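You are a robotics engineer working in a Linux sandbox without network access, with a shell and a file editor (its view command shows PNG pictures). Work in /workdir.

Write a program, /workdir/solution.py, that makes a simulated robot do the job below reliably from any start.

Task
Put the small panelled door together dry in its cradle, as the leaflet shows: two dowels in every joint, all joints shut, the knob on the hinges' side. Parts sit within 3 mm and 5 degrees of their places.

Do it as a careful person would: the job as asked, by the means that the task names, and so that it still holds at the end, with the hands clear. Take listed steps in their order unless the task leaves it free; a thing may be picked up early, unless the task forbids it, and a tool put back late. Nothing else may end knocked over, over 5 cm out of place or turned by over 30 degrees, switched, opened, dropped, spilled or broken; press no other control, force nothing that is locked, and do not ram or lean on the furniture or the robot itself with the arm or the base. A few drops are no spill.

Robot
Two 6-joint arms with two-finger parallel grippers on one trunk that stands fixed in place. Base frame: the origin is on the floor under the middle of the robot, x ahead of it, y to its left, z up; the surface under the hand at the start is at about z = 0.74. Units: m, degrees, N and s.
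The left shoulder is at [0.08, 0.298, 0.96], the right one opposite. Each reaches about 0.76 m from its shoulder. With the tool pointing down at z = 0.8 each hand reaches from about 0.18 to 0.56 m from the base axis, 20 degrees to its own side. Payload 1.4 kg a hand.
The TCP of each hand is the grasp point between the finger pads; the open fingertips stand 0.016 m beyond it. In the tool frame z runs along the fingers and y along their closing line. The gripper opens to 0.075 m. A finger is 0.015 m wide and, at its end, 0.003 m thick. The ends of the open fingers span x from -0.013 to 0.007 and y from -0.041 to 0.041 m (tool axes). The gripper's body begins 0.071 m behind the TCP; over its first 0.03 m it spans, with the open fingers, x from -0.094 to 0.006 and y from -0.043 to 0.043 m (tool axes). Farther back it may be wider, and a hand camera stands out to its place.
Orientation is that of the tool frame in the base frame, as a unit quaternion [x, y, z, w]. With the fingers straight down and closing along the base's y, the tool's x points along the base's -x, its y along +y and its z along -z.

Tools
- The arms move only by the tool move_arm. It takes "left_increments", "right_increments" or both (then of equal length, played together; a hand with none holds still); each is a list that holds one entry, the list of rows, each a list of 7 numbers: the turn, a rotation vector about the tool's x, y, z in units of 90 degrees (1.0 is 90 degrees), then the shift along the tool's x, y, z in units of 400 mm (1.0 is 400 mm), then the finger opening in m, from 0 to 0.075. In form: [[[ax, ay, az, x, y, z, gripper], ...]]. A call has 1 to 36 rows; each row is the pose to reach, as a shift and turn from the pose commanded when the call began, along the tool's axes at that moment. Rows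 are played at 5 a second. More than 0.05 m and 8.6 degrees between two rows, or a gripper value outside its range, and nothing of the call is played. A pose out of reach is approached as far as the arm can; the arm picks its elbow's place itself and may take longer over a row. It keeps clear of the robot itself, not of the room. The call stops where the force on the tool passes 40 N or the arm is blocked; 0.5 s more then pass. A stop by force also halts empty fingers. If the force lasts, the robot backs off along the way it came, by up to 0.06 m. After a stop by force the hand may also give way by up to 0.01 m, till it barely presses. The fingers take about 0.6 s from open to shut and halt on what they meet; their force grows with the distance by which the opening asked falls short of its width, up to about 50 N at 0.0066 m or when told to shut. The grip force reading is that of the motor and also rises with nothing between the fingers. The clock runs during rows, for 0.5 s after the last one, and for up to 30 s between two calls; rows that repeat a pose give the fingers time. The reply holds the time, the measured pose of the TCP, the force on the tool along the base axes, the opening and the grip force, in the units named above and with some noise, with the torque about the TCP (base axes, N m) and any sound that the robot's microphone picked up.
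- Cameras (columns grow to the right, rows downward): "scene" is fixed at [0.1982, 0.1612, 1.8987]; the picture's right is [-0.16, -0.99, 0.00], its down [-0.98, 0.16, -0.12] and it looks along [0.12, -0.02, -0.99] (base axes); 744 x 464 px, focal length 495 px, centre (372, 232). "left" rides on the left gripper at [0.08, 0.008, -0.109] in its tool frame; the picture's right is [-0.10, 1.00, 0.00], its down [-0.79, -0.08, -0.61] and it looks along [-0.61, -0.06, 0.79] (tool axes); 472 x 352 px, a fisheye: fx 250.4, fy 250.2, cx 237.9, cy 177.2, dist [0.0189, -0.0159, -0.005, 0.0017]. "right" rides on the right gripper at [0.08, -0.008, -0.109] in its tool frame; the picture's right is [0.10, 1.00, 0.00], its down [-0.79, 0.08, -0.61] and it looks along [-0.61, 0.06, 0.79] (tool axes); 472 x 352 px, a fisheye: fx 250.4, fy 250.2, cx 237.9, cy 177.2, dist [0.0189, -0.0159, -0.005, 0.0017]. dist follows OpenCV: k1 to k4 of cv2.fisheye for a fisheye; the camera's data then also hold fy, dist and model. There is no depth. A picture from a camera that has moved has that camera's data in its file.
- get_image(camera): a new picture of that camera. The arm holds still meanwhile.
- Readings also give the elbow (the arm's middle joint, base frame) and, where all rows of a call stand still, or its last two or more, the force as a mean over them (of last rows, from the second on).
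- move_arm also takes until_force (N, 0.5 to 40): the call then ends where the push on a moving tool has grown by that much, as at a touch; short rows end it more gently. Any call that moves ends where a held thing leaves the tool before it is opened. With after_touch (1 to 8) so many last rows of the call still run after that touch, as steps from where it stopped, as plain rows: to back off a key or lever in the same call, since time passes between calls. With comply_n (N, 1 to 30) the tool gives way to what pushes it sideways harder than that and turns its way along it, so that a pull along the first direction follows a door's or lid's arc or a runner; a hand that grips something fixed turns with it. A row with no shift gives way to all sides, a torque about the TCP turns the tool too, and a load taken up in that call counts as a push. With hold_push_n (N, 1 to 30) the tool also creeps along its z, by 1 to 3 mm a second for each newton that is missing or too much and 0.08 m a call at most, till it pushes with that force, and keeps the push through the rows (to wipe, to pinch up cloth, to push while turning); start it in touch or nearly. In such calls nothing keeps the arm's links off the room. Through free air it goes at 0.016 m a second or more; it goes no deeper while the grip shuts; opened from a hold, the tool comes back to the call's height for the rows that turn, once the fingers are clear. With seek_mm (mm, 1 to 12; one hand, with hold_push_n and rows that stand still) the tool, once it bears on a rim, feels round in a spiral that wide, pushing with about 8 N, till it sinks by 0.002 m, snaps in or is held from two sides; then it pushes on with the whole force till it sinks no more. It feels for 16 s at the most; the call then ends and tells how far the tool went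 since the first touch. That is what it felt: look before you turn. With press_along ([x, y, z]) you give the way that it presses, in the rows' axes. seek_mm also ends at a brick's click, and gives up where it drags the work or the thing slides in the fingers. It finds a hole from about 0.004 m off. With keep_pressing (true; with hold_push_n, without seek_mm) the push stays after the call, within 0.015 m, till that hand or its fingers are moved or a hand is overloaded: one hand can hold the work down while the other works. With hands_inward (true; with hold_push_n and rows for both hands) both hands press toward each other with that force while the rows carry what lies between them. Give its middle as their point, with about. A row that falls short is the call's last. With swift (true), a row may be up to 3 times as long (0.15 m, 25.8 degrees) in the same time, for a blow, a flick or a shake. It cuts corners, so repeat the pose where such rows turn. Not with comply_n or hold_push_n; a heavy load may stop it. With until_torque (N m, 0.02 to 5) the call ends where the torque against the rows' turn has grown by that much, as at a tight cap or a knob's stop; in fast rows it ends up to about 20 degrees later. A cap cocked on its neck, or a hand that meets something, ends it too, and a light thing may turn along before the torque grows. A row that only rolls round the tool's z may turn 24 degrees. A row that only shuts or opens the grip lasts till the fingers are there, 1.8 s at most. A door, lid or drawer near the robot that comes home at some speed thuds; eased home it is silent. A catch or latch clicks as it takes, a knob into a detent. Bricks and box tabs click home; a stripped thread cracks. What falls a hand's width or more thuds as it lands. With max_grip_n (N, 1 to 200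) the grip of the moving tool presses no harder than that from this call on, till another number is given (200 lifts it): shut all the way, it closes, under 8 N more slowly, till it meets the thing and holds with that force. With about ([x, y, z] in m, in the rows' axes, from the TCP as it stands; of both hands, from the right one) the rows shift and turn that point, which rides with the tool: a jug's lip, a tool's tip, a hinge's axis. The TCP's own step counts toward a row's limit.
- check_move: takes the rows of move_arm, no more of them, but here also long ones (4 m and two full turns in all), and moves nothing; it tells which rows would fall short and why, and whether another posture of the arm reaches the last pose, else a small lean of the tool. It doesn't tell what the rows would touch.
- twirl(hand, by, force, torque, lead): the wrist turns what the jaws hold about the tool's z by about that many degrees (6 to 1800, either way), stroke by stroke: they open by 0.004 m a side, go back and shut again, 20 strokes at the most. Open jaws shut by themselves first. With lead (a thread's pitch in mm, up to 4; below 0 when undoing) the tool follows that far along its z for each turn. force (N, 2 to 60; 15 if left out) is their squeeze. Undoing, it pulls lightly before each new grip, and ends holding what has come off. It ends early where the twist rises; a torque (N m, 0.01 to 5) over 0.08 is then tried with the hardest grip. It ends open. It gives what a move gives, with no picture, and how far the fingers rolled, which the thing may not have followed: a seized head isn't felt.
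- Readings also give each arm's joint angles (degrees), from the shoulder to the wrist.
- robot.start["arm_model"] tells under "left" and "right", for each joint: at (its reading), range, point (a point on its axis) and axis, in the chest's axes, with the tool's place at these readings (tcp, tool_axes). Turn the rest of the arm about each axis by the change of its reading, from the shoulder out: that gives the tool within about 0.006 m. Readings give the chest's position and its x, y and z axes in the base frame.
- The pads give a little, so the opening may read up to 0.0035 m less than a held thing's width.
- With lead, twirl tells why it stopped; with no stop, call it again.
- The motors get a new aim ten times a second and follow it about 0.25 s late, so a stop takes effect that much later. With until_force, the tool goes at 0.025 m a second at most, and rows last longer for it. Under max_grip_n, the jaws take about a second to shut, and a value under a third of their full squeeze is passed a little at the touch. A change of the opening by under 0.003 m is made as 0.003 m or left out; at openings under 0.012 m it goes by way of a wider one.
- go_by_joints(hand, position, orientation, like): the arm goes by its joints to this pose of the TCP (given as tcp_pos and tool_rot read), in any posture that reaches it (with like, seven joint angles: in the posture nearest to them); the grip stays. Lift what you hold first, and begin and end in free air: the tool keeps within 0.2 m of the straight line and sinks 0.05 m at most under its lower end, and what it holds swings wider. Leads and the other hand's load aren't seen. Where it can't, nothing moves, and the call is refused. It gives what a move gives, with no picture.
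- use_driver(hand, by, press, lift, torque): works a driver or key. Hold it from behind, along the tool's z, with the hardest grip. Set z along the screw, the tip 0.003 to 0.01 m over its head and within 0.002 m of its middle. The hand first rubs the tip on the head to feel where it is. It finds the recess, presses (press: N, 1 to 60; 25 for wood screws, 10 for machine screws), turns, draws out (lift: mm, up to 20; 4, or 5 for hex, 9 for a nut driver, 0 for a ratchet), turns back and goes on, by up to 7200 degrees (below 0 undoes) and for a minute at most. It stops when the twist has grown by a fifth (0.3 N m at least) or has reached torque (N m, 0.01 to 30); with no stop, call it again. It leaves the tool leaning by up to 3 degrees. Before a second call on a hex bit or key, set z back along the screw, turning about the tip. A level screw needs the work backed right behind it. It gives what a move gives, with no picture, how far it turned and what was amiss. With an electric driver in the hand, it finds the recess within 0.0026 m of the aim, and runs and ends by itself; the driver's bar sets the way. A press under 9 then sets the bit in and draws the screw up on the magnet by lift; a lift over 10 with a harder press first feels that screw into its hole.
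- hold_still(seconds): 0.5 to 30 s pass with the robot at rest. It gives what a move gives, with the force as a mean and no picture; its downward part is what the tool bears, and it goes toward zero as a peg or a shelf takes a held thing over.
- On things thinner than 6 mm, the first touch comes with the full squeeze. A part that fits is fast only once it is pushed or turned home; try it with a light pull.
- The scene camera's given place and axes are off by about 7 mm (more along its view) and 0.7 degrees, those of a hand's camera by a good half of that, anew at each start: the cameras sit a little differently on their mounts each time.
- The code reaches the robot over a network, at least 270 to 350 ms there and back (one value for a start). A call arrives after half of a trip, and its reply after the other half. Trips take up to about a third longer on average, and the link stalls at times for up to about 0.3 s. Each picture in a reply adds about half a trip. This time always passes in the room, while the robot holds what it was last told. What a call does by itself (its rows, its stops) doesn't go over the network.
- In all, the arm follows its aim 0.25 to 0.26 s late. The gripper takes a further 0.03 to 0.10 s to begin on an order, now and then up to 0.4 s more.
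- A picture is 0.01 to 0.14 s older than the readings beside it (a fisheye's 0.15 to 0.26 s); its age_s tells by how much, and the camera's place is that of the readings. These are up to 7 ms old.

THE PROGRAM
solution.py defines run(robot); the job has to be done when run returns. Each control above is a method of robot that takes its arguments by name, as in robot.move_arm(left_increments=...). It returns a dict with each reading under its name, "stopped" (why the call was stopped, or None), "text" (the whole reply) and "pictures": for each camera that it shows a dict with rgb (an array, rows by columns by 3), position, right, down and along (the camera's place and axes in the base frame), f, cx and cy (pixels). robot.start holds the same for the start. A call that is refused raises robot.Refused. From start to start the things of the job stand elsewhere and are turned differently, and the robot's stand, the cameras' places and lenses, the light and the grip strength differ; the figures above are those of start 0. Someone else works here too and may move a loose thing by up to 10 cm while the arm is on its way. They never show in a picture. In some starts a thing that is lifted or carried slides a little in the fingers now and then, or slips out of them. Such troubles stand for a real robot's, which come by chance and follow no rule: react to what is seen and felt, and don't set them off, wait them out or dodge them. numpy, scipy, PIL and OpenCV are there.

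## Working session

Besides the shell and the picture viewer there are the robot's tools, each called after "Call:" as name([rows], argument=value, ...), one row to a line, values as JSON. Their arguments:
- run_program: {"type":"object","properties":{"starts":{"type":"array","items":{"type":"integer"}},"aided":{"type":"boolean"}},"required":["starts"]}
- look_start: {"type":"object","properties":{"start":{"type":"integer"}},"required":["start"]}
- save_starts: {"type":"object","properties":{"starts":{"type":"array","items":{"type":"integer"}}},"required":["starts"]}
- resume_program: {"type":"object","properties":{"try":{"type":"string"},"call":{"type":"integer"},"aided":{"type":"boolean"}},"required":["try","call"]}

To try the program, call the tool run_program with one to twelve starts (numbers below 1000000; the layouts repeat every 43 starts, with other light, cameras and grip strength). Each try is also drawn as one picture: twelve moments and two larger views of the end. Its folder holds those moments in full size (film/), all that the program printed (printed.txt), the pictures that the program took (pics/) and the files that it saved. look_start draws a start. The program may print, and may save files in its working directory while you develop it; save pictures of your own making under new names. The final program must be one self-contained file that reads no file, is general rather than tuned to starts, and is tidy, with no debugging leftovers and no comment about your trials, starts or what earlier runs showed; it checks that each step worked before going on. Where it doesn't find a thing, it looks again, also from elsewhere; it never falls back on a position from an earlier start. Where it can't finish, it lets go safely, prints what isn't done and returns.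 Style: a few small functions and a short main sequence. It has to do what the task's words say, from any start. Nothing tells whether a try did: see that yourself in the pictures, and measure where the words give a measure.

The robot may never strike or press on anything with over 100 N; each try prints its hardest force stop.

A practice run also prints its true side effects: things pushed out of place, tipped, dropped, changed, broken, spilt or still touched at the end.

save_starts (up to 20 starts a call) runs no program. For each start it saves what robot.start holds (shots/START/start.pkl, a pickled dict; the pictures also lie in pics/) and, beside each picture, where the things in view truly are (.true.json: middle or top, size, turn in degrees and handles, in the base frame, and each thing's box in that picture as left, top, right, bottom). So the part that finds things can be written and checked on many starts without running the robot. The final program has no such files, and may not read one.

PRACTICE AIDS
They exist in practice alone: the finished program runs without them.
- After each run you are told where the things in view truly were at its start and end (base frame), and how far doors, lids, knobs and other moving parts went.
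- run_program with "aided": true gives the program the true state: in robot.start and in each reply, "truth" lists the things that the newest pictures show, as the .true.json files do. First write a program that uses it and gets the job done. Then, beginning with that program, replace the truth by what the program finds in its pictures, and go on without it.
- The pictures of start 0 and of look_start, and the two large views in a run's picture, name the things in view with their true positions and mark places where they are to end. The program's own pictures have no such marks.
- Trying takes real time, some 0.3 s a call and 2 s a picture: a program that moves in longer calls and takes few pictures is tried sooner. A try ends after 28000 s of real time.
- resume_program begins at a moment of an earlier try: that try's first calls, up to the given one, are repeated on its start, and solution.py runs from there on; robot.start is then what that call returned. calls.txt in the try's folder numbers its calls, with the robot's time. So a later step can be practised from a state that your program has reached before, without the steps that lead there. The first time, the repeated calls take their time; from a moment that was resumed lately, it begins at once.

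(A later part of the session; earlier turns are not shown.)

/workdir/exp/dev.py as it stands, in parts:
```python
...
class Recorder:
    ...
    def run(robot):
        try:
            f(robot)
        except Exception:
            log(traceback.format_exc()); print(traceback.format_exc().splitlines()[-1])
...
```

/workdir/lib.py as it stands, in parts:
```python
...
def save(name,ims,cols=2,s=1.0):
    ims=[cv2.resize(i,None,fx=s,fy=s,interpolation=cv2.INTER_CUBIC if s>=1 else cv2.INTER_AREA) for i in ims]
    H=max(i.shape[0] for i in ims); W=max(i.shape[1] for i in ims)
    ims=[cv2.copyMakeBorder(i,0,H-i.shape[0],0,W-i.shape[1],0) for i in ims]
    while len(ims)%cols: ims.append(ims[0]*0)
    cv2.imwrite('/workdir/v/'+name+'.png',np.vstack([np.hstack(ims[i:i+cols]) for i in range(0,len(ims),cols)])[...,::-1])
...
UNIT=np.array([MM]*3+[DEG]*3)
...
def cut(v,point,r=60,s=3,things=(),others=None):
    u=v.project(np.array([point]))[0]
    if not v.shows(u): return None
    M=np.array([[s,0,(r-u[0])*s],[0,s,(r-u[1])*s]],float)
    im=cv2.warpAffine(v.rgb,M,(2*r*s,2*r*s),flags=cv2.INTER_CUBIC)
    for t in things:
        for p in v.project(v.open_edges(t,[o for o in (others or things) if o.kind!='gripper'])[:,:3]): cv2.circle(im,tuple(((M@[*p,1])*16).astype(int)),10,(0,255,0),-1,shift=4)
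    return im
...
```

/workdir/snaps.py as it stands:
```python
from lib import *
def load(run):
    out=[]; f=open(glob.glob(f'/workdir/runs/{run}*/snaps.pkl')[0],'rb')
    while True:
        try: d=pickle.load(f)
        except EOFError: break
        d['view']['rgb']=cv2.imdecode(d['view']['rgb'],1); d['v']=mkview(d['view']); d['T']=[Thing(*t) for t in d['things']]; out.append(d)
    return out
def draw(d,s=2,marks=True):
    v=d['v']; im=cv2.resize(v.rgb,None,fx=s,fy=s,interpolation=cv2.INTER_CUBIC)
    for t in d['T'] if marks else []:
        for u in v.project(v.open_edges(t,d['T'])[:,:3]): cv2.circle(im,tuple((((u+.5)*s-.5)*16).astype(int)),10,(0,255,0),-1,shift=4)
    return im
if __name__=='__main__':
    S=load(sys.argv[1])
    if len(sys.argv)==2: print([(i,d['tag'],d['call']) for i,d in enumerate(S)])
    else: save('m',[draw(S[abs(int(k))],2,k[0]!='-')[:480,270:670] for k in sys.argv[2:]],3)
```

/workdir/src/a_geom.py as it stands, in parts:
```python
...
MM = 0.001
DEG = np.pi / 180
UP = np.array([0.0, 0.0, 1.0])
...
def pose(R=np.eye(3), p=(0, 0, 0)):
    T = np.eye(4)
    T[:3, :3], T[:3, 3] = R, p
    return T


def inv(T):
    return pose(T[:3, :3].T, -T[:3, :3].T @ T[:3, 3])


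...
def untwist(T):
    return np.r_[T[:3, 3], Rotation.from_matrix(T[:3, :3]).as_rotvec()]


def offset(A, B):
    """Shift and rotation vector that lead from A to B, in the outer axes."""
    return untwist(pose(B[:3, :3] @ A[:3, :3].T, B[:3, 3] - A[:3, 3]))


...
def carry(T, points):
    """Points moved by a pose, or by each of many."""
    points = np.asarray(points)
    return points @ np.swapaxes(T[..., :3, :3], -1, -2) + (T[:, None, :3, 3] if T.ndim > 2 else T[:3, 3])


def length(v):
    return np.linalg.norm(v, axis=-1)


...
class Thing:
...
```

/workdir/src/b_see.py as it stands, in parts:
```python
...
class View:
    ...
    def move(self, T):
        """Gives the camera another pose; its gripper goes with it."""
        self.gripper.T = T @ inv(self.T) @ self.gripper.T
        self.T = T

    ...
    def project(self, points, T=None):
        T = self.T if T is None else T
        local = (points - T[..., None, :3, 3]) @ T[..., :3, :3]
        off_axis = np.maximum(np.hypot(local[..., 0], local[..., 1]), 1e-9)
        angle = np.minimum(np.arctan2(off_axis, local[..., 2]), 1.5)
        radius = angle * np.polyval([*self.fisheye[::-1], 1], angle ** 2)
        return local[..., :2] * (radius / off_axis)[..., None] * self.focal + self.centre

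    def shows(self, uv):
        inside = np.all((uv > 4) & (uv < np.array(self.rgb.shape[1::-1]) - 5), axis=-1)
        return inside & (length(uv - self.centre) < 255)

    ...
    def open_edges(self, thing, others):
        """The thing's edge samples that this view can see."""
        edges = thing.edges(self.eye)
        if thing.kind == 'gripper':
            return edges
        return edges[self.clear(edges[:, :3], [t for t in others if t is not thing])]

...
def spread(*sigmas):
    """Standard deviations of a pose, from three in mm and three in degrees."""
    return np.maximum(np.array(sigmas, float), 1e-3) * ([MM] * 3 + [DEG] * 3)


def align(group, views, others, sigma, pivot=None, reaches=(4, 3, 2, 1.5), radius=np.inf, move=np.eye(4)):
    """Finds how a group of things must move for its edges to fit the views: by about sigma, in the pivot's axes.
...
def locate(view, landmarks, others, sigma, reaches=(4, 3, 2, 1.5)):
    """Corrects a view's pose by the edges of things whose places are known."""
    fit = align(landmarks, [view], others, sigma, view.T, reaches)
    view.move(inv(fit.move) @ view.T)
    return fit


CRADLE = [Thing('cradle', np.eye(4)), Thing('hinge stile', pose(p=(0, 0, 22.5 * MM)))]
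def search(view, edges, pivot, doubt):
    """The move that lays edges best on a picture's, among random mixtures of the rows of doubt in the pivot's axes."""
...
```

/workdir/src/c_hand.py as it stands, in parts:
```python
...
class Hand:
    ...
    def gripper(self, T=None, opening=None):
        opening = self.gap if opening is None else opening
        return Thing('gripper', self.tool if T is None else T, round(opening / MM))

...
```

View /workdir/v/m.png

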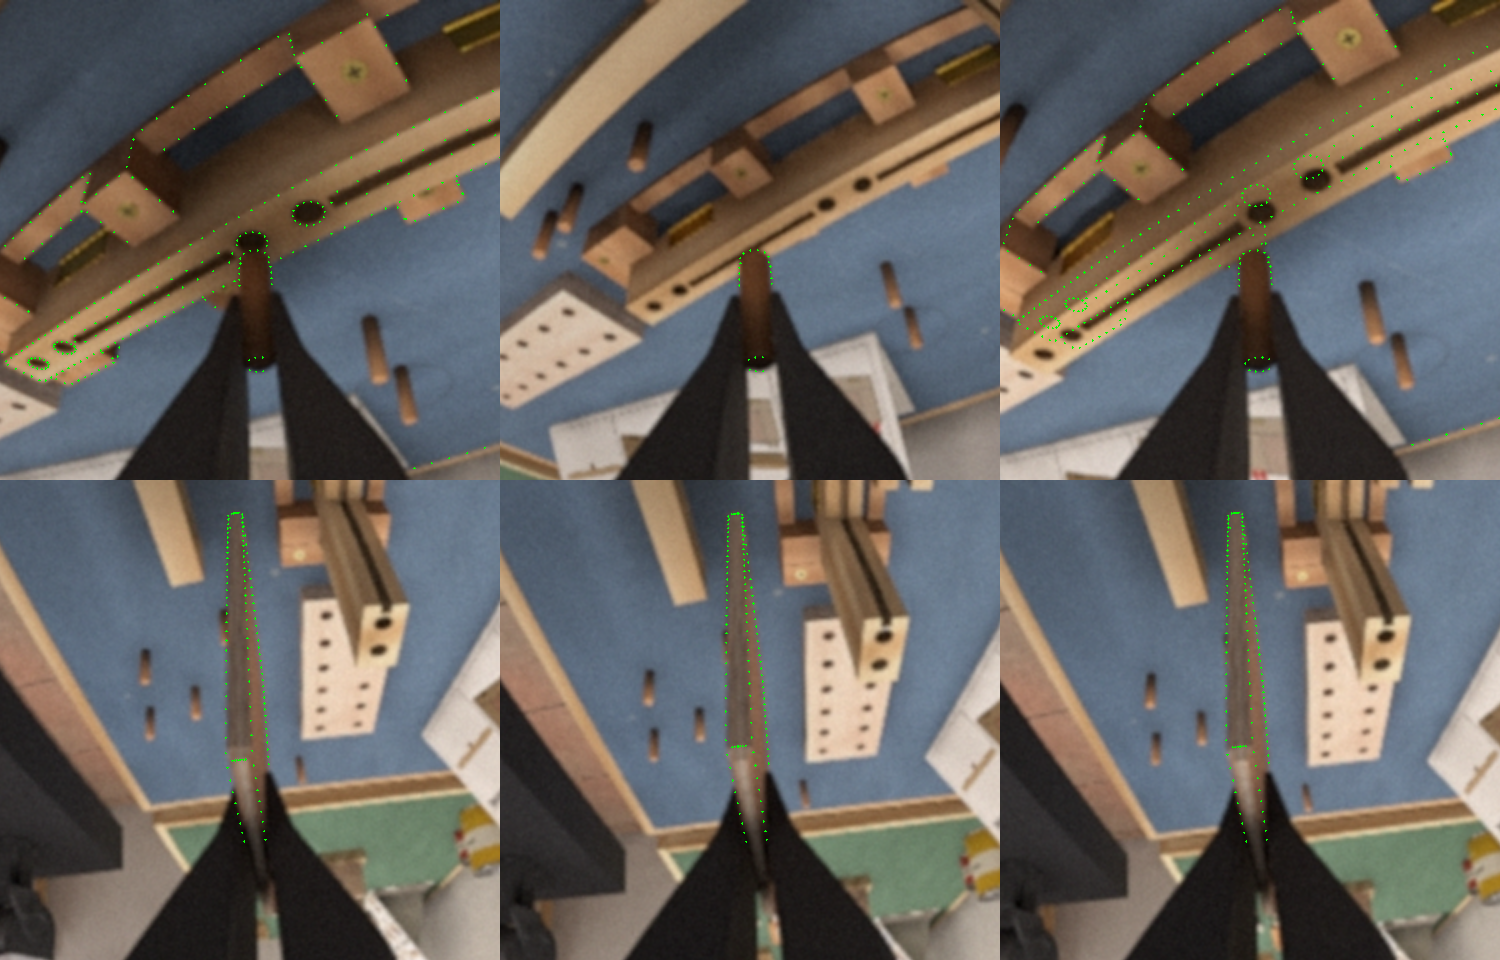

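```bash
cd /workdir; cat > t12.py <<'E'
# true against estimated pose of the load in the snaps of an aided run
from snaps import *
B=pickle.load(open('benches.pkl','rb'))
NAMES = {'fluted dowel': 'dowel', 'twin-grooved rail': 'middle rail', 'plywood door panel': 'panel'}
def errs(run,lo=0,hi=1e9):
    S=load(run); st=int(run.split('start')[1])%43; b=B[st]; bench=pose(b[:3,:3],(*b[:2,3],.74))
    for i,d in enumerate(S):
        if d['tag'] in('load','hover') and lo<d['call']<hi:
            t=d['T'][0]; c=[(length(carry(inv(bench),np.array(x['centre']))-t.at),x) for x in d['truth'] if NAMES.get(x['name'],x['name'])==t.kind]
            if not c: continue
            e,x=min(c,key=lambda p:p[0]); p=carry(inv(bench),np.array(x['centre'])); g=d['v'].gripper.T
            hs=[(np.array(y['centre'])*1000,y['tilt']) for y in d['truth'] if y['name']=='hinge stile']
            print(i,d['tag'],d['call'],t.kind,'true-est',((p-t.at)/MM).round(1),'tool',((p-t.at)@g[:3,:3]/MM).round(1),'tilt',x['tilt'],round(np.arccos(min(1,abs(t.T[2,2])))/DEG,1),*hs)
if __name__=='__main__': errs(sys.argv[1],*map(int,sys.argv[2:]))
E
python t12.py 035_start4 78 680 | cut -c1-150 | grep -v hover | awk 'NR<8 || /panel/ || /rail/'; grep -h shut runs/035*/log.txt | awk '{print}' | head -14;  sed -n '131,146p' runs/035_start4/log.txt | grep steer
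```

```text
26 load 92 dowel true-est [ 6.  -2.5 -1.1] tool [-4.6  3.7  2.9] tilt 0 0.2
27 load 95 dowel true-est [ 2.6 -6.7  0.3] tool [-5.4 -4.4  1.6] tilt 0 1.4
28 load 99 dowel true-est [ 1.9 -5.1 -0. ] tool [-3.9 -3.5  1.5] tilt 1 0.4
30 load 104 dowel true-est [ 2.  -4.7 -0. ] tool [-3.8 -3.1  1.4] tilt 1 0.4
32 load 116 dowel true-est [ 2.3 -5.8  0.4] tool [-4.7 -3.9  1.3] tilt 0 0.7
33 load 120 dowel true-est [ 2.6 -4.9  0.2] tool [-4.5 -3.   1.5] tilt 1 0.3
35 load 125 dowel true-est [ 2.6 -4.2 -0.1] tool [-4.1 -2.4  1.7] tilt 0 0.1
79 load 396 end rail true-est [-0.4 -6.3  0. ] tool [-0.8 -6.3  0.2] tilt 0 0.1
80 load 399 end rail true-est [ 0.8 -5.  -0.4] tool [-0.7 -5.   0.7] tilt 0 0.5
81 load 403 end rail true-est [ 0.2 -5.2 -0.4] tool [-0.1 -5.2  0.5] tilt 0 0.4
83 load 408 end rail true-est [ 0.2 -5.  -0.1] tool [-0.1 -5.   0.2] tilt 0 0.2
86 load 438 end rail true-est [-6.9 -9.5  1.1] tool [ -2.3 -11.6  -0.5] tilt 0 0.3
87 load 441 end rail true-est [ 6.2 -5.5 -1.6] tool [-5.4 -5.5  3.5] tilt 3 3.2
88 load 445 end rail true-est [ 5.3 -4.6 -1.5] tool [-4.8 -4.6  2.7] tilt 1 1.1
90 load 450 end rail true-est [ 5.8 -4.9 -1.4] tool [-5.2 -4.9  2.8] tilt 0 0.2
93 load 479 middle rail true-est [-5.3 -3.7  0.2] tool [ 6.2 -0.4 -1.9] tilt 0 0.3
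94 load 482 middle rail true-est [ 3.  -6.9 -0.7] tool [-6.5  2.9  2.4] tilt 1 0.7 (array([445., 119., 762.]), 0)
95 load 486 middle rail true-est [ 1.7 -5.7 -1.3] tool [-5.2  1.7  2.6] tilt 1 0.6
97 load 491 middle rail true-est [ 2.5 -4.7 -0.6] tool [-4.4  2.5  1.7] tilt 1 0.4
102 load 525 panel true-est [-4.9 -6.9  1.6] tool [ 5.8  4.7 -4.4] tilt 0 0.8
103 load 528 panel true-est [ 4.4 -9.  -4.5] tool [-5.4  4.   8.7] tilt 9 10.4
104 load 530 panel true-est [ 4.4 -7.2 -4.8] tool [-4.   4.1  7.8] tilt 7 7.9
106 load 535 panel true-est [ 4.1 -8.  -4.5] tool [-5.   3.8  7.9] tilt 7 7.6
108 load 549 panel true-est [ 4.7 -8.3 -3.6] tool [-5.6  4.5  7.2] tilt 6 8.1
109 load 551 panel true-est [ 4.1 -7.6 -3.5] tool [-5.1  3.9  6.7] tilt 6 7.6
111 load 556 panel true-est [ 4.4 -7.  -3.2] tool [-4.8  4.2  6.2] tilt 5 7.3
113 load 570 panel true-est [ 5.3 -9.1 -2.6] tool [-6.9  5.1  6.7] tilt 5 7.2
114 load 572 panel true-est [ 4.1 -7.4 -3.1] tool [-5.2  3.8  6.3] tilt 6 7.6
116 load 577 panel true-est [ 4.  -7.4 -3.8] tool [-4.9  3.8  6.9] tilt 5 7.3
119 load 608 panel true-est [-2.7 -6.5  1.4] tool [ 5.4  2.5 -4. ] tilt 0 0.7
120 load 611 panel true-est [ 1.3 -7.1 -0. ] tool [-6.1  1.2  3.7] tilt 7 8.3
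121 load 613 panel true-est [ 0.2 -5.5 -0.6] tool [-4.4  0.1  3.3] tilt 7 8.0
123 load 618 panel true-est [ 0.5 -5.5 -0.2] tool [-4.6  0.4  2.9] tilt 6 7.5
125 load 632 panel true-est [ 1.5 -7.4 -0.5] tool [-6.1  1.5  4.2] tilt 6 7.2
126 load 634 panel true-est [ 0.7 -5.5  0.1] tool [-4.8  0.7  2.6] tilt 6 7.4
128 load 639 panel true-est [ 0.5 -5.4 -0.2] tool [-4.6  0.5  2.8] tilt 6 7.5
130 load 653 panel true-est [ 0.9 -7.2  0.1] tool [-6.3  0.9  3.6] tilt 6 7.8
131 load 655 panel true-est [ 1.8 -5.7 -1.2] tool [-4.3  1.7  4. ] tilt 6 7.8
133 load 660 panel true-est [ 1.  -5.  -0.4] tool [-4.2  1.   2.9] tilt 6 7.5
  shut 8.6 [-1.   0.8 -3.7  0.   0.2 -0. ]
  shut 8.4 [-0.3 -0.2 -0.7  0.2  0.2 -0.1]
  shut 8.6 [-0.7 -0.9 -0.9  0.1  0.2 -0.1]
  shut 8.4 [-0.6 -0.  -0.4  0.1 -0.2 -0. ]
  shut 8.4 [-0.6 -0.2 -0.6 -0.  -0.  -0.1]
  shut 8.6 [-0.4  0.3 -2.   0.2 -0.  -0.3]
  shut 8.6 [ 0.  -0.2 -0.6 -0.3 -0.  -0.1]
  shut 49.4 [-0.4  0.1 -0.1 -0.1  0.1 -0.2]
  shut 49.4 [ 0.1  1.1 -0.9  0.1 -0.2 -0.1]
  shut 23.2 [ 0.1 -0.2  1.8 -0.1 -0.2 -0. ]
  shut 4.0 [ 0.   0.2 -0.9 -0.2  0.2 -0. ]
  shut 4.0 [-0.4 -0.2  0.7  0.   0.2 -0. ]
  shut 4.0 [-0.2  0.2  0.7  0.1 -0.   0.2]
  shut 4.0 [-0.2 -0.4  0.5 -0.1  0.1 -0.1]
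      steer 30.605364114103104 [ 0.4  1.4 -1.4] [ 0.1 -0.1  0.5 -0.2  0.1  0.1]
      steer 24.605364114103104 [-1.   1.8 -5.8] [-0.  -0.1  1.4 -0.8  0.2 -0.1]
      steer 16.302682057051552 [-0.7  0.9  1.7] [ 0.  -2.5  4.6 -2.5  0.   0. ]
      steer 8.0 [-1.4  1.8 -5.1] [ 0.   1.4 -1.8  1.3  0.1 -0. ]
      steer 4 [ 1.2 -0.6  0.1] [ 0.1  1.1 -2.3  1.1 -0.1 -0.1]
      steer 1.5 [1.7 0.9 0.3] [ 0.2  0.7 -1.6  0.8 -0.2 -0. ]
      steer 0 [-0.9 -1.6  1. ] [-0.2  1.  -2.2  1.4 -0.   0. ]
      steer -0.5 [-0.5  0.1 -2.4] [-0.   0.1  0.4 -0.3 -0.1 -0. ]
```

```bash
cd /workdir; sed -n '434,563p' runs/035_start4/log.txt | grep -v -e steer -e route -e 'truth new' -e 'press 0' -e 'press 8' | cut -c1-130;  python - <<'E'
from snaps import *
S=load('035_start4')
save('m',[draw(S[k],2)[0:520,220:720] for k in (80,86,87,91,102,107)],3)
E
```

```text
MOVE @383 left end rail [-58.2 131.2  55. ] yaw -11 pitch 15 -> [  0. 125. 100.] yaw -0 pitch 15 cost 0.9
  hover [ 0.2  0.1 -0.5 -0.2 -0.3  0.4] 0.79 186
  shades end rail [78.9 13.7]
  shut 49.4 [-0.4  0.1 -0.1 -0.1  0.1 -0.2]
  load [-0.4  0.1 -0.3 -0.2  0.4  0.3] 0.78 161
  slide [-0.7  0.   1.4  0.   0.5 -0. ]
  load [ 0.1 -0.   0.  -0.  -0.  -0. ] 0.75 160
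  load [ 0.  -0.  -0.1  0.   0.1 -0. ] 0.76 160
  locate [ 0.3  0.3 -0.   0.  -0.  -0. ] 0.8 572 seat [-0.1 -0.1  0. ] 0.43 79
  load [ 0.  0.  0. -0.  0.  0.] 0.76 160
  locate [ 0.3 -0.2  0.1  0.1  0.1 -0. ] 0.82 527 seat [-0.1 -0.1 -0. ] 0.41 44
  press 7 0 [0.  0.6 5.2] [0.1 0.5 0. ] [ 1.2 -0.   0.8]
  press 12 12 [ 0.8 -1.3  2.1] [-0.3  0.  -0.1] [-0.9 -0.9  9.5]
  press 16 12 [ 1.2 -0.9  2.3] [-0.3 -0.2  0.1] [-1.1  0.5 15.6]
  press 19 12 [ 1.3 -0.8  2.5] [-0.3 -0.3  0.1] [-0.9 -1.4 18. ]
  press 22 12 [ 1.7 -0.8  2.6] [-0.3 -0.3  0. ] [ 0.6  0.4 22.2]
  press 25 12 [-0.4 -0.3  1.1] [-0.2 -0.  -0. ] [-1.5  1.9 24.4]
  press 28 12 [-1.7 -0.2 -2.1] [-0.2  0.2 -0. ] [-0.4  0.3 26.2]
== checkpoint 424 t=797
MOVE @424 left end rail [-170.6  392.2   55. ] yaw -46 pitch 15 -> [   0. -125.  100.] yaw -0 pitch 15 cost 2.4
  hover [ 0.4  1.2 -1.5 -0.3 -0.2 -0.1] 0.85 186
  shades end rail [77.1 -2.4]
  shut 49.4 [ 0.1  1.1 -0.9  0.1 -0.2 -0.1]
  load [-0.6 -0.5 -0.2  0.3  0.2 -0. ] 0.75 160
  slide [-1.2  0.   1.7  0.   0.9  0. ]
  load [ 0.2  0.2 -0.3 -0.   0.1 -0. ] 0.76 159
  load [ 0.  -0.   0.   0.1  0.  -0. ] 0.64 159
  locate [-0.1  0.  -0.9  0.2  0.1 -0.1] 0.74 564 seat [-0.2 -1.4 -0. ] 0.38 56
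  load [ 0. -0.  0. -0.  0.  0.] 0.65 157
  locate [-0.3  0.  -1.   0.2  0.1 -0.1] 0.76 513 seat [-0.2  0.1 -0. ] 0.38 44
  press 7 0 [-0.1  0.1  3.1] [0.6 0.7 0.3] [-0.7  1.1  0.4]
  press 12 12 [ 0.2 -0.5  1.8] [-0.  -0.  -0.2] [-5.3  3.9 10.1]
  press 16 12 [ 0.8 -0.8  2.5] [-0.1 -0.2 -0.3] [-1.3  1.  16.4]
  press 19 12 [ 1.1 -0.9  2.6] [-0.1 -0.3 -0.3] [-1.2  0.5 17.4]
  press 22 12 [ 0.9 -1.4  2.9] [-0.1 -0.2 -0.2] [-0.3  2.5 21. ]
  press 25 12 [-0.6 -1.6  1.5] [-0.2  0.1 -0.3] [-0.5  1.8 23.9]
  press 28 12 [-2.3 -1.  -2.6] [-0.   0.5 -0.2] [-2.5  1.5 25. ]
== checkpoint 466 t=876
MOVE @466 left middle rail [106.6 374.1  55. ] yaw 31 pitch 15 -> [  0.   0. 100.] yaw -90 pitch 15 cost 2.6
  hover [-0.6  0.6 -0.7 -0.1 -0.2 -0.3] 0.89 242
  shades middle rail [80.5 -1.6]
  shut 23.2 [ 0.1 -0.2  1.8 -0.1 -0.2 -0. ]
  load [-0.2 -0.1 -0.5 -0.  -0.   0.2] 0.87 206
  slide [ 1.4 -0.   6.6  0.  -1.1 -0. ]
  load [ 1.8  0.3  4.8 -0.1 -0.9 -0.1] 0.78 206
  load [-0.   0.   0.3 -0.1 -0.1  0. ] 0.68 208
  locate [-0.4 -0.5 -0.9  0.1  0.4  0. ] 0.89 258 seat [-0.  -0.1 -0. ] 0.82 44
  load [-0.1 -0.   0.2  0.  -0.2 -0.1] 0.77 208
  locate [ 0.1  0.1 -1.   0.1  0.4  0.1] 0.87 295 seat [-0.  -0.1 -0. ] 0.92 24
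  press 7 0 [-0.9  0.3  1.8] [ 0.2  0.7 -0.2] [ 0.8 -0.1  0.8]
  press 12 12 [ 0.4 -1.5  1.2] [-0.5 -0.2 -0.1] [-0.8  0.1 10.3]
  press 16 12 [ 0.7 -4.   1.6] [-1.  -0.  -0.2] [-1.6  0.7 14.2]
  press 19 12 [ 0.3 -5.3  1.6] [-1.6  0.1 -0.1] [-2.7  3.4 18.3]
  press 22 12 [ 0.7 -6.3  2.2] [-1.8  0.2 -0. ] [-1.   1.9 20.2]
  press 25 12 [-0.3 -6.5  1.3] [-2.1  0.3 -0.1] [-0.9  2.1 22.7]
== checkpoint 506 t=952
```

View /workdir/v/m.png

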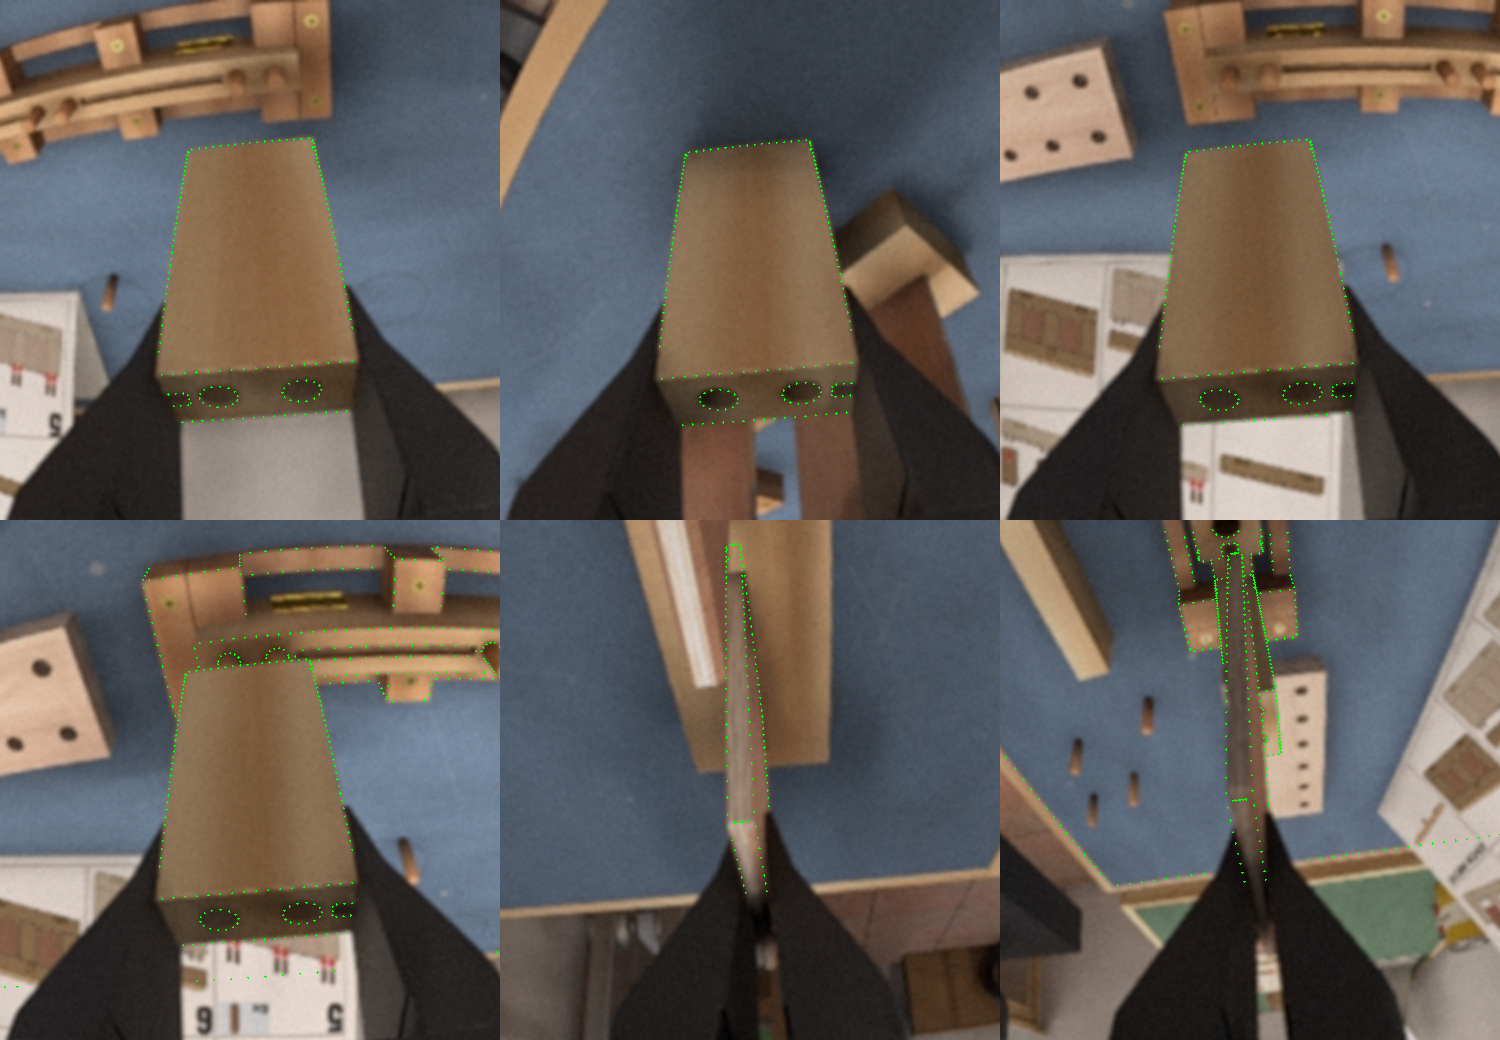

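```bash
cd /workdir; cat > t13.py <<'E'
from snaps import *
S=load('035_start4')
ims=[]
for k in (31,32,34,36):
    v=S[k]['v']; held=S[k]['T'][-1]
    locate(v,CRADLE[:1],CRADLE+[held],spread(3,3,3,.5,.5,.5),(8,6,4,3,2,1.5))
    st=Thing('hinge stile',CRADLE[1].T); piv=pose(p=st.at)
    e=v.open_edges(st,[CRADLE[0],held])
    mv=search(v,e,piv,np.diag(spread(1,1,6,2,2,.3)))
    fit=align([st],[v],[CRADLE[0],held],spread(1,1,10,4,4,1),piv,move=mv); st.T=fit.move@st.T
    print(k,offset(CRADLE[1].T,st.T)/UNIT,fit.support,fit.samples)
    S[k]['T']=[CRADLE[0],st]; ims.append(draw(S[k],2)[:480,100:850])
save('m',ims,2)
E
grep -n UNIT lib.py | head -2; python t13.py; sed -n '131,194p' runs/035_start4/log.txt | grep -e steer -e press | sed -n '9,32p'
```

```text
18:UNIT=np.array([MM]*3+[DEG]*3)
31 [-0.23 -0.06 -0.01 -0.02  0.48 -0.  ] 0.8050920938513405 243
32 [-0.55  0.68 10.75 -4.07  0.41 -0.16] 0.8404697925079869 262
34 [-0.33  0.56 10.48 -4.    0.4  -0.09] 0.8723133117313913 253
36 [-0.13  0.62 10.35 -4.07  0.27 -0.13] 0.7476088234564153 246
      steer 19 [-2.2  0.6 -1.7] [-0.2  0.2  0.1  0.2  0.3  0.2]
      steer 14 [-0.5 -0.6 -0.9] [-0.1  0.   0.2 -0.3 -0.   0.2]
      steer 10 [ 0.6 -0.7  1.4] [ 0.  -0.2  0.1 -0.1 -0.1  0.1]
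      steer 7 [-0.7  0.1  0.4] [-0.   0.  -0.2  0.4 -0.  -0.1]
      steer 5 [0.6 0.2 0.2] [ 0.1  0.2 -0.5  0.4 -0.3 -0.2]
      steer 3.5 [ 0.1 -0.  -0.2] [ 0.1  0.1 -0.1  0.1 -0.2 -0.3]
      steer 2 [ 0.4  0.  -0.1] [ 0.1  0.  -0.  -0.  -0.1 -0.2]
      steer 0.5 [0.2 0.8 0.2] [ 0.2 -0.1  0.1 -0.1 -0.2 -0.2]
      steer -1.5 [ 0.2  0.6 -0.1] [ 0.1  0.  -0.1  0.1 -0.2 -0.2]
      steer -4 [0.6 0.4 2.4] [-0.1 -0.3 -0.1  0.2  0.5  0.3]
  press 7 0 [ 1.5 -0.4 19.2] [ 0.1 -0.4  0.1] [ 0.7 -0.6  6.8]
  press 13 0 [ 2.2 -1.1 19.6] [ 0.  -0.4 -0.1] [ 1.8 -0.5 13.2]
  press 0 0 [ 0.1 -0.3 18.2] [ 0.1 -0.   0. ] [-0.7  0.3 -1.6]
      steer 19 [-0.1 -1.2  0.1] [-0.3 -0.   0.  -0.1  0.3  0.4]
      steer 14 [-0.9 -0.1 -0.4] [-0.1 -0.1  0.2 -0.1  0.2  0.3]
      steer 10 [ 0.4 -0.1  0.2] [ 0.1  0.1 -0.2  0.2 -0.2 -0.2]
      steer 7 [1.  0.4 1.8] [ 0.1 -0.2 -0.2  0.2 -0.  -0.2]
      steer 5 [ 1.9 -0.1  3.1] [ 0.1 -0.2 -0.4  0.3  0.  -0.1]
      steer 3.5 [ 1.3 -1.2 -4. ] [-0.   0.5  0.3 -1.1 -0.1  0. ]
      steer 2 [ 1.4 -0.5 -2.9] [ 0.1  0.4  0.1 -0.7 -0.1  0. ]
      steer 0.5 [ 1.5 -0.5 -1.3] [ 0.1  0.2 -0.  -0.4 -0.1  0. ]
      steer -1.5 [ 1.7 -0.3 -0.3] [ 0.1  0.1  0.  -0.4 -0.  -0. ]
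      steer -4 [ 1.  -0.4  1.8] [ 0.  -0.1 -0.2  0.1 -0.1 -0. ]
  press 7 0 [ 2.6 -1.  18.8] [-0.2 -0.4  0.1] [-0.1  0.4  5.8]
```

View /workdir/v/m.png

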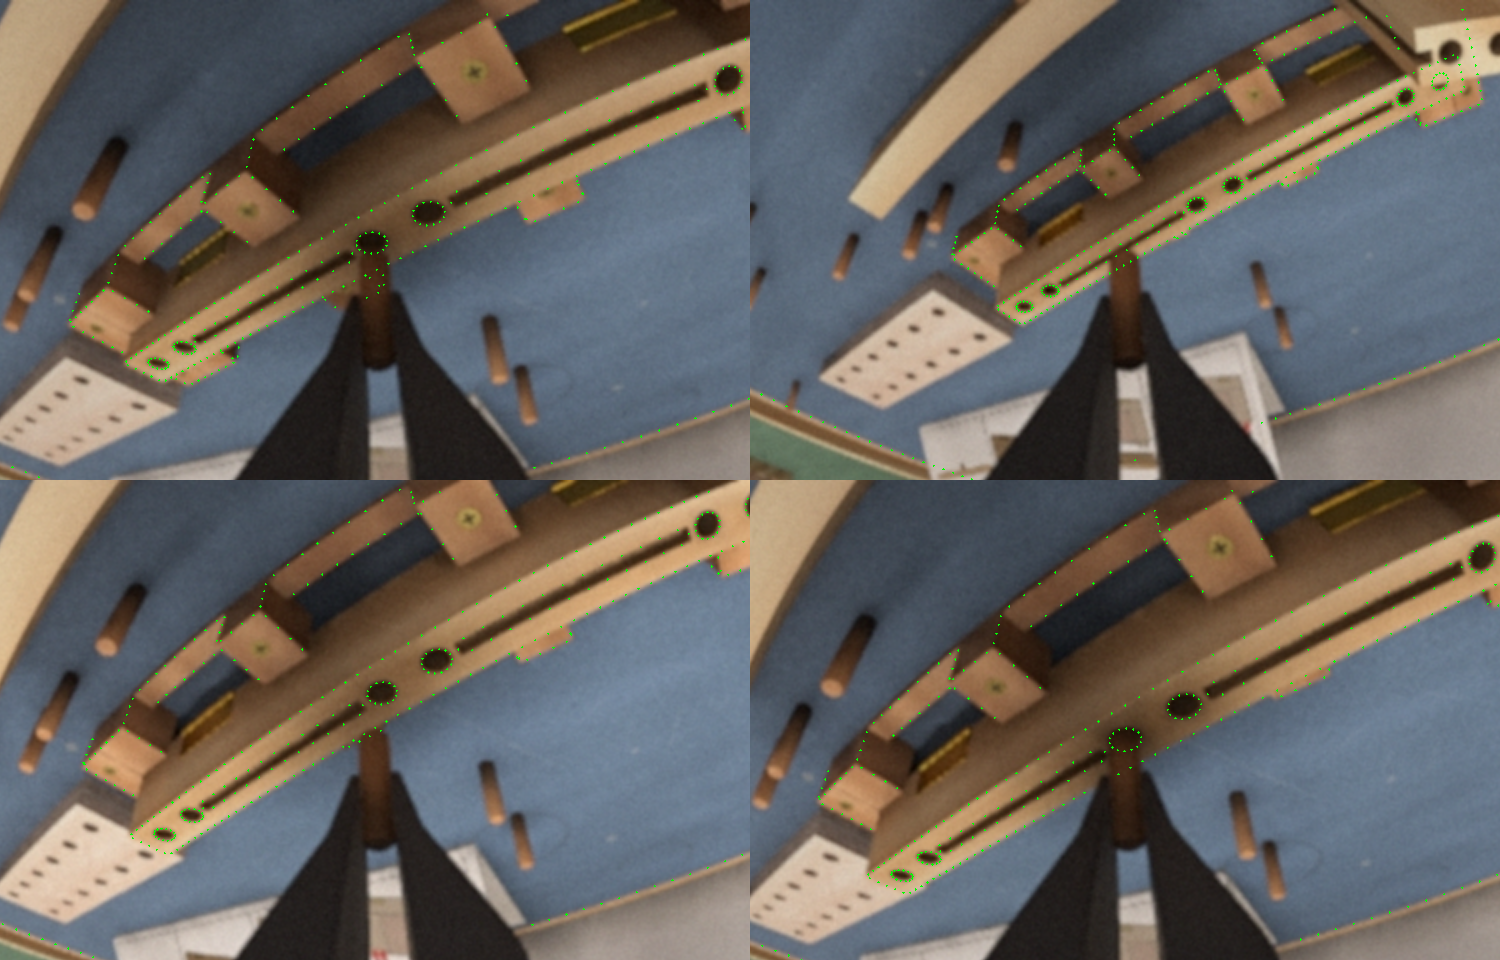

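```bash
cd /workdir; cat lib.py; cat > t14.py <<'E'
from snaps import *
def level(T):
    side=np.cross(T[:3,1],UP); side/=length(side)
    return pose(np.c_[side,np.cross(UP,side),UP],T[:3,3])
for run in sys.argv[1:]:
  S=load(run)
  for i,d in enumerate(S):
    if d['tag']=='load' and S[i-1]['tag']=='load' and S[i-2]['tag']=='hover':
        p=S[i-1]; v=d['v']; held=Thing(d['T'][0].kind,v.gripper.T@inv(p['v'].gripper.T)@p['T'][0].T)
        piv=level(v.gripper.T); e=v.open_edges(held,[])
        mv=search(v,e,piv,np.diag(spread(.7,0,6,0,2.5,0))[[0,2,4]])
        f=align([held],[v],[],spread(.5,.5,5,.4,1.5,.4),piv,move=mv)
        f0=align([held],[v],[],spread(.5,.5,.5,.4,.5,.4),piv)
        print(i,held.kind,'search',(untwist(inv(piv)@mv@piv)/UNIT)[[0,2,4]].round(1),'fit',(untwist(inv(piv)@f.move@piv)/UNIT).round(1),round(f.support,2),round(f0.support,2),f.samples)
E
python t14.py 035_start4 035_start6
```

```text
import glob,pickle,json,sys,time
for f in sorted(glob.glob('/workdir/src/[a-w]_*.py')): exec(compile(open(f).read(),f,'exec'))
np.set_printoptions(precision=2,suppress=True,linewidth=180)
def save(name,ims,cols=2,s=1.0):
    ims=[cv2.resize(i,None,fx=s,fy=s,interpolation=cv2.INTER_CUBIC if s>=1 else cv2.INTER_AREA) for i in ims]
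    H=max(i.shape[0] for i in ims); W=max(i.shape[1] for i in ims)
    ims=[cv2.copyMakeBorder(i,0,H-i.shape[0],0,W-i.shape[1],0) for i in ims]
    while len(ims)%cols: ims.append(ims[0]*0)
    cv2.imwrite('/workdir/v/'+name+'.png',np.vstack([np.hstack(ims[i:i+cols]) for i in range(0,len(ims),cols)])[...,::-1])
def mkview(d):
    v=View.__new__(View); v.__dict__=dict(d,layers={}); v.gripper=d['gripper'] and Thing('gripper',*d['gripper']); return v
def overlay(v,things,s=2,col=(255,0,0),others=None):
    im=cv2.resize(v.rgb,None,fx=s,fy=s,interpolation=cv2.INTER_CUBIC)
    for t in things:
        e=v.open_edges(t,[o for o in (others or things) if o.kind!='gripper'])
        for u in v.project(carry(t.T,e[:,:3])): cv2.circle(im,tuple((((u+.5)*s-.5)*16).astype(int)),10,col,-1,shift=4)
    return im
UNIT=np.array([MM]*3+[DEG]*3)
def log(*a): print(*a)
def cut(v,point,r=60,s=3,things=(),others=None):
    u=v.project(np.array([point]))[0]
    if not v.shows(u): return None
    M=np.array([[s,0,(r-u[0])*s],[0,s,(r-u[1])*s]],float)
    im=cv2.warpAffine(v.rgb,M,(2*r*s,2*r*s),flags=cv2.INTER_CUBIC)
    for t in things:
        for p in v.project(v.open_edges(t,[o for o in (others or things) if o.kind!='gripper'])[:,:3]): cv2.circle(im,tuple(((M@[*p,1])*16).astype(int)),10,(0,255,0),-1,shift=4)
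    return im
def truth(st):
    return json.load(open(f'/workdir/shots/{st}/pics/000_scene.true.json'))['things']
def views_of(st):
    return [mkview(d) for d in pickle.load(open(f'/workdir/runs/019_start{st}/cal.pkl','rb'))['views']]
27 dowel search [ 0.3 -0.1 -0.4] fit [-0.1  0.   0.2 -0.   1.2  0. ] 0.78 0.71 25
39 dowel search [ 0.2 -0.2 -1.1] fit [ 0.  -0.1  0.2 -0.  -0.3 -0. ] 0.78 0.83 18
46 dowel search [-0.   0.4  0.6] fit [-0.  -0.   0.   0.   0.3 -0. ] 0.82 0.82 28
53 dowel search [0.1 0.2 0.5] fit [-0.1 -0.1  0.2  0.   0.5 -0. ] 0.91 0.87 26
60 dowel search [ 0.1  0.2 -0.2] fit [-0.  -0.1  0.2 -0.   0.7 -0. ] 0.81 0.81 26
67 dowel search [ 0.2  0.1 -0.2] fit [-0.  -0.1  0.2 -0.2 -0.  -0. ] 0.84 0.8 28
80 end rail search [ 0.6 -0.9  0.4] fit [-0.1 -0.  -0.  -0.  -0.   0. ] 0.74 0.75 160
87 end rail search [ 0.7 -0.6  0.5] fit [-0.2  0.2  0.2  0.   0.1  0. ] 0.76 0.75 159
94 middle rail search [ 0.2 -6.6 -1.1] fit [-0.4 -0.  -6.1  0.1 -0.7  0. ] 0.82 0.57 206
103 panel search [ 0.4 -4.3 -3.9] fit [ 0.1  0.2 -4.2 -0.  -3.9 -0.2] 0.78 0.65 128
120 panel search [ 0.2  0.9 -1.3] fit [ 0.  -0.2  1.   0.2 -1.2 -0.1] 0.71 0.72 128
27 dowel search [-0.1  3.   2.4] fit [-0.   0.1  3.6 -0.1  0.5  0. ] 0.57 0.81 28
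34 dowel search [0.1 0.1 0.8] fit [-0.1 -0.   0.2  0.   1.  -0. ] 0.83 0.87 26
41 dowel search [ 0.1  0.3 -0. ] fit [-0.   0.   0.3  0.   0.3  0. ] 0.8 0.8 29
48 dowel search [-0.   0.1 -0.4] fit [-0.   0.   0.3  0.   0.5 -0. ] 0.81 0.77 27
55 dowel search [ 0.3  0.3 -0.5] fit [-0.1 -0.1  0.2 -0.   0.2 -0. ] 0.85 0.85 25
62 dowel search [ 0.2 -0.1  0.1] fit [-0.1 -0.1  0.2 -0.   0.5 -0. ] 0.91 0.91 25
75 end rail search [0.2 0.  0.2] fit [-0.3 -0.   0.2 -0.   0.1 -0. ] 0.81 0.81 159
82 middle rail search [ 0.4 -8.8 -0.3] fit [-0.7  0.1 -7.8 -0.1 -0.7 -0. ] 0.79 0.52 171
89 end rail search [ 0.5 -5.4 -1. ] fit [-0.2 -0.1 -4.6 -0.3 -1.3  0.2] 0.77 0.55 159
98 panel search [-0.3 -5.8  0.7] fit [-0.2  0.  -5.9  0.1  1.   0.2] 0.71 0.58 113
105 panel search [ 0.3  1.3 -1.8] fit [ 0.   0.   1.5  0.1 -1.7 -0.1] 0.77 0.77 125
```

```bash
cd /workdir; python - <<'E'
from snaps import *
S=load('035_start6')
P=[d for d in S if d['tag']=='hover' and d['T'][0].kind=='panel'][0]['T'][0]
V=[d['v'] for d in S[:25] if d['tag']=='survey']
c=carry(P.T,[0,43*MM,60*MM])
V.sort(key=lambda v:-abs((v.eye-c)@P.T[:3,0])/length(v.eye-c)**2*v.shows(v.project(c[None]))[0])
ims=[cut(v,c,25,8) for v in V[:2]]
d=S[98]; t=d['T'][0]
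for z in (60,-60):
    cs=carry(t.T,[[0,y*43*MM,z*MM] for y in (1,-1)]); cc=min(cs,key=lambda p:length(p-d['v'].eye))
    ims+=[cut(d['v'],cc,25,8),cut(d['v'],cc,25,8,[t])]
save('m',ims,3)
E
grep -h "thread 120" runs/035_start6/log.txt | head -3;  grep -h "thread 120" runs/035_start4/log.txt | sed -n '8,9p'; grep -n thread runs/035_start6/log.txt | head -22 | cut -c1-100
```

```text
  thread 120 [113.6 113.1] [[ 1.5 -0.2] [ 1.3 -0.2]] [-0.3 -0.7 -0.1]
  thread 120 [113.8 112.4] [[ 0.8 -2.1] [ 1.  -2.1]] [-0.9 -0.4  0.1]
  thread 120 [115.7 114.5] [[ 0.8 -1.9] [ 1.1 -1.9]] [-0.8 -0.2  0.2]
  thread 120 [113.8 113.4] [[ 1.  -0.2] [ 1.  -0.2]] [-0.2 -0.4  0. ]
  thread 120 [118.6 118.5] [[0.2 0.5] [0.5 0.5]] [-0.1 -0.1  0.2]
564:  thread 7 [ 6.9 -3.6] [[-0.6 -2.6] [-1.1 -2. ]] [-7.  -2.9 -0.1]
565:  thread 8 [ 5.4 -4.2] [[ 0.3  1. ] [-0.3  1.6]] [-6.4 -2.8 -0.2]
566:  thread 13 [10.5  7.3] [[0.7 3.2] [0.8 3.3]] [-2.1 -2.4  0.1]
567:  thread 30 [26.2 25.7] [[0.7 0.4] [0.4 0.4]] [-0.3 -0.9 -0.2]
568:  thread 60 [55.6 55.2] [[0.7 0.1] [0.8 0.1]] [-0.3 -0.6  0.1]
569:  thread 90 [84.9 84.5] [[ 0.7 -0.1] [ 0.6 -0.1]] [-0.3 -0.7 -0.1]
570:  thread 114 [109.6 109.1] [[1.2 0. ] [1.2 0. ]] [-0.3 -0.9 -0. ]
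571:  thread 120 [113.6 113.1] [[ 1.5 -0.2] [ 1.3 -0.2]] [-0.3 -0.7 -0.1]
603:  thread 7 [ 7.6 -2.9] [[-0.6 -3.3] [-1.  -2.6]] [-7.  -2.9 -0.1]
604:  thread 8 [ 4.3 -5.8] [[ 0.6 -1.3] [ 0.2 -0.7]] [-6.7 -2.7 -0.1]
605:  thread 13 [9.5 4.9] [[1.3 0.1] [1.8 0.2]] [-3.  -2.6  0.4]
606:  thread 30 [25.  23.4] [[ 0.6 -2.1] [ 0.8 -2.1]] [-1.1 -0.3  0.1]
607:  thread 60 [59.2 58.1] [[ 0.5 -1.9] [ 0.7 -1.9]] [-0.7  0.2  0.1]
608:  thread 90 [88.  86.8] [[ 0.5 -1.4] [ 1.  -1.4]] [-0.8 -0.   0.3]
609:  thread 114 [107.9 106.6] [[ 0.6 -2.1] [ 0.8 -2.1]] [-0.9 -0.3  0.1]
610:  thread 120 [113.8 112.4] [[ 0.8 -2.1] [ 1.  -2.1]] [-0.9 -0.4  0.1]
611:  thread 120 [115.7 114.5] [[ 0.8 -1.9] [ 1.1 -1.9]] [-0.8 -0.2  0.2]
634:  thread 60 [68.1 68.4] [[-1.1  0.4] [-0.8  0.4]] [0.2 0.8 0.2]
635:  thread 90 [92.2 92.2] [[-0.7  0.6] [-0.9  0.6]] [ 0.   0.5 -0.1]
636:  thread 114 [113.8 113.7] [[-0.1  0.6] [-0.4  0.6]] [-0.   0.3 -0.2]
637:  thread 120 [118.2 118.1] [[0.4 0.4] [0.2 0.4]] [-0.   0.3 -0.2]
650:  thread 60 [58.2 57.8] [[ 0.8 -0.8] [ 0.8 -0.8]] [-0.3 -0.4 -0. ]
```

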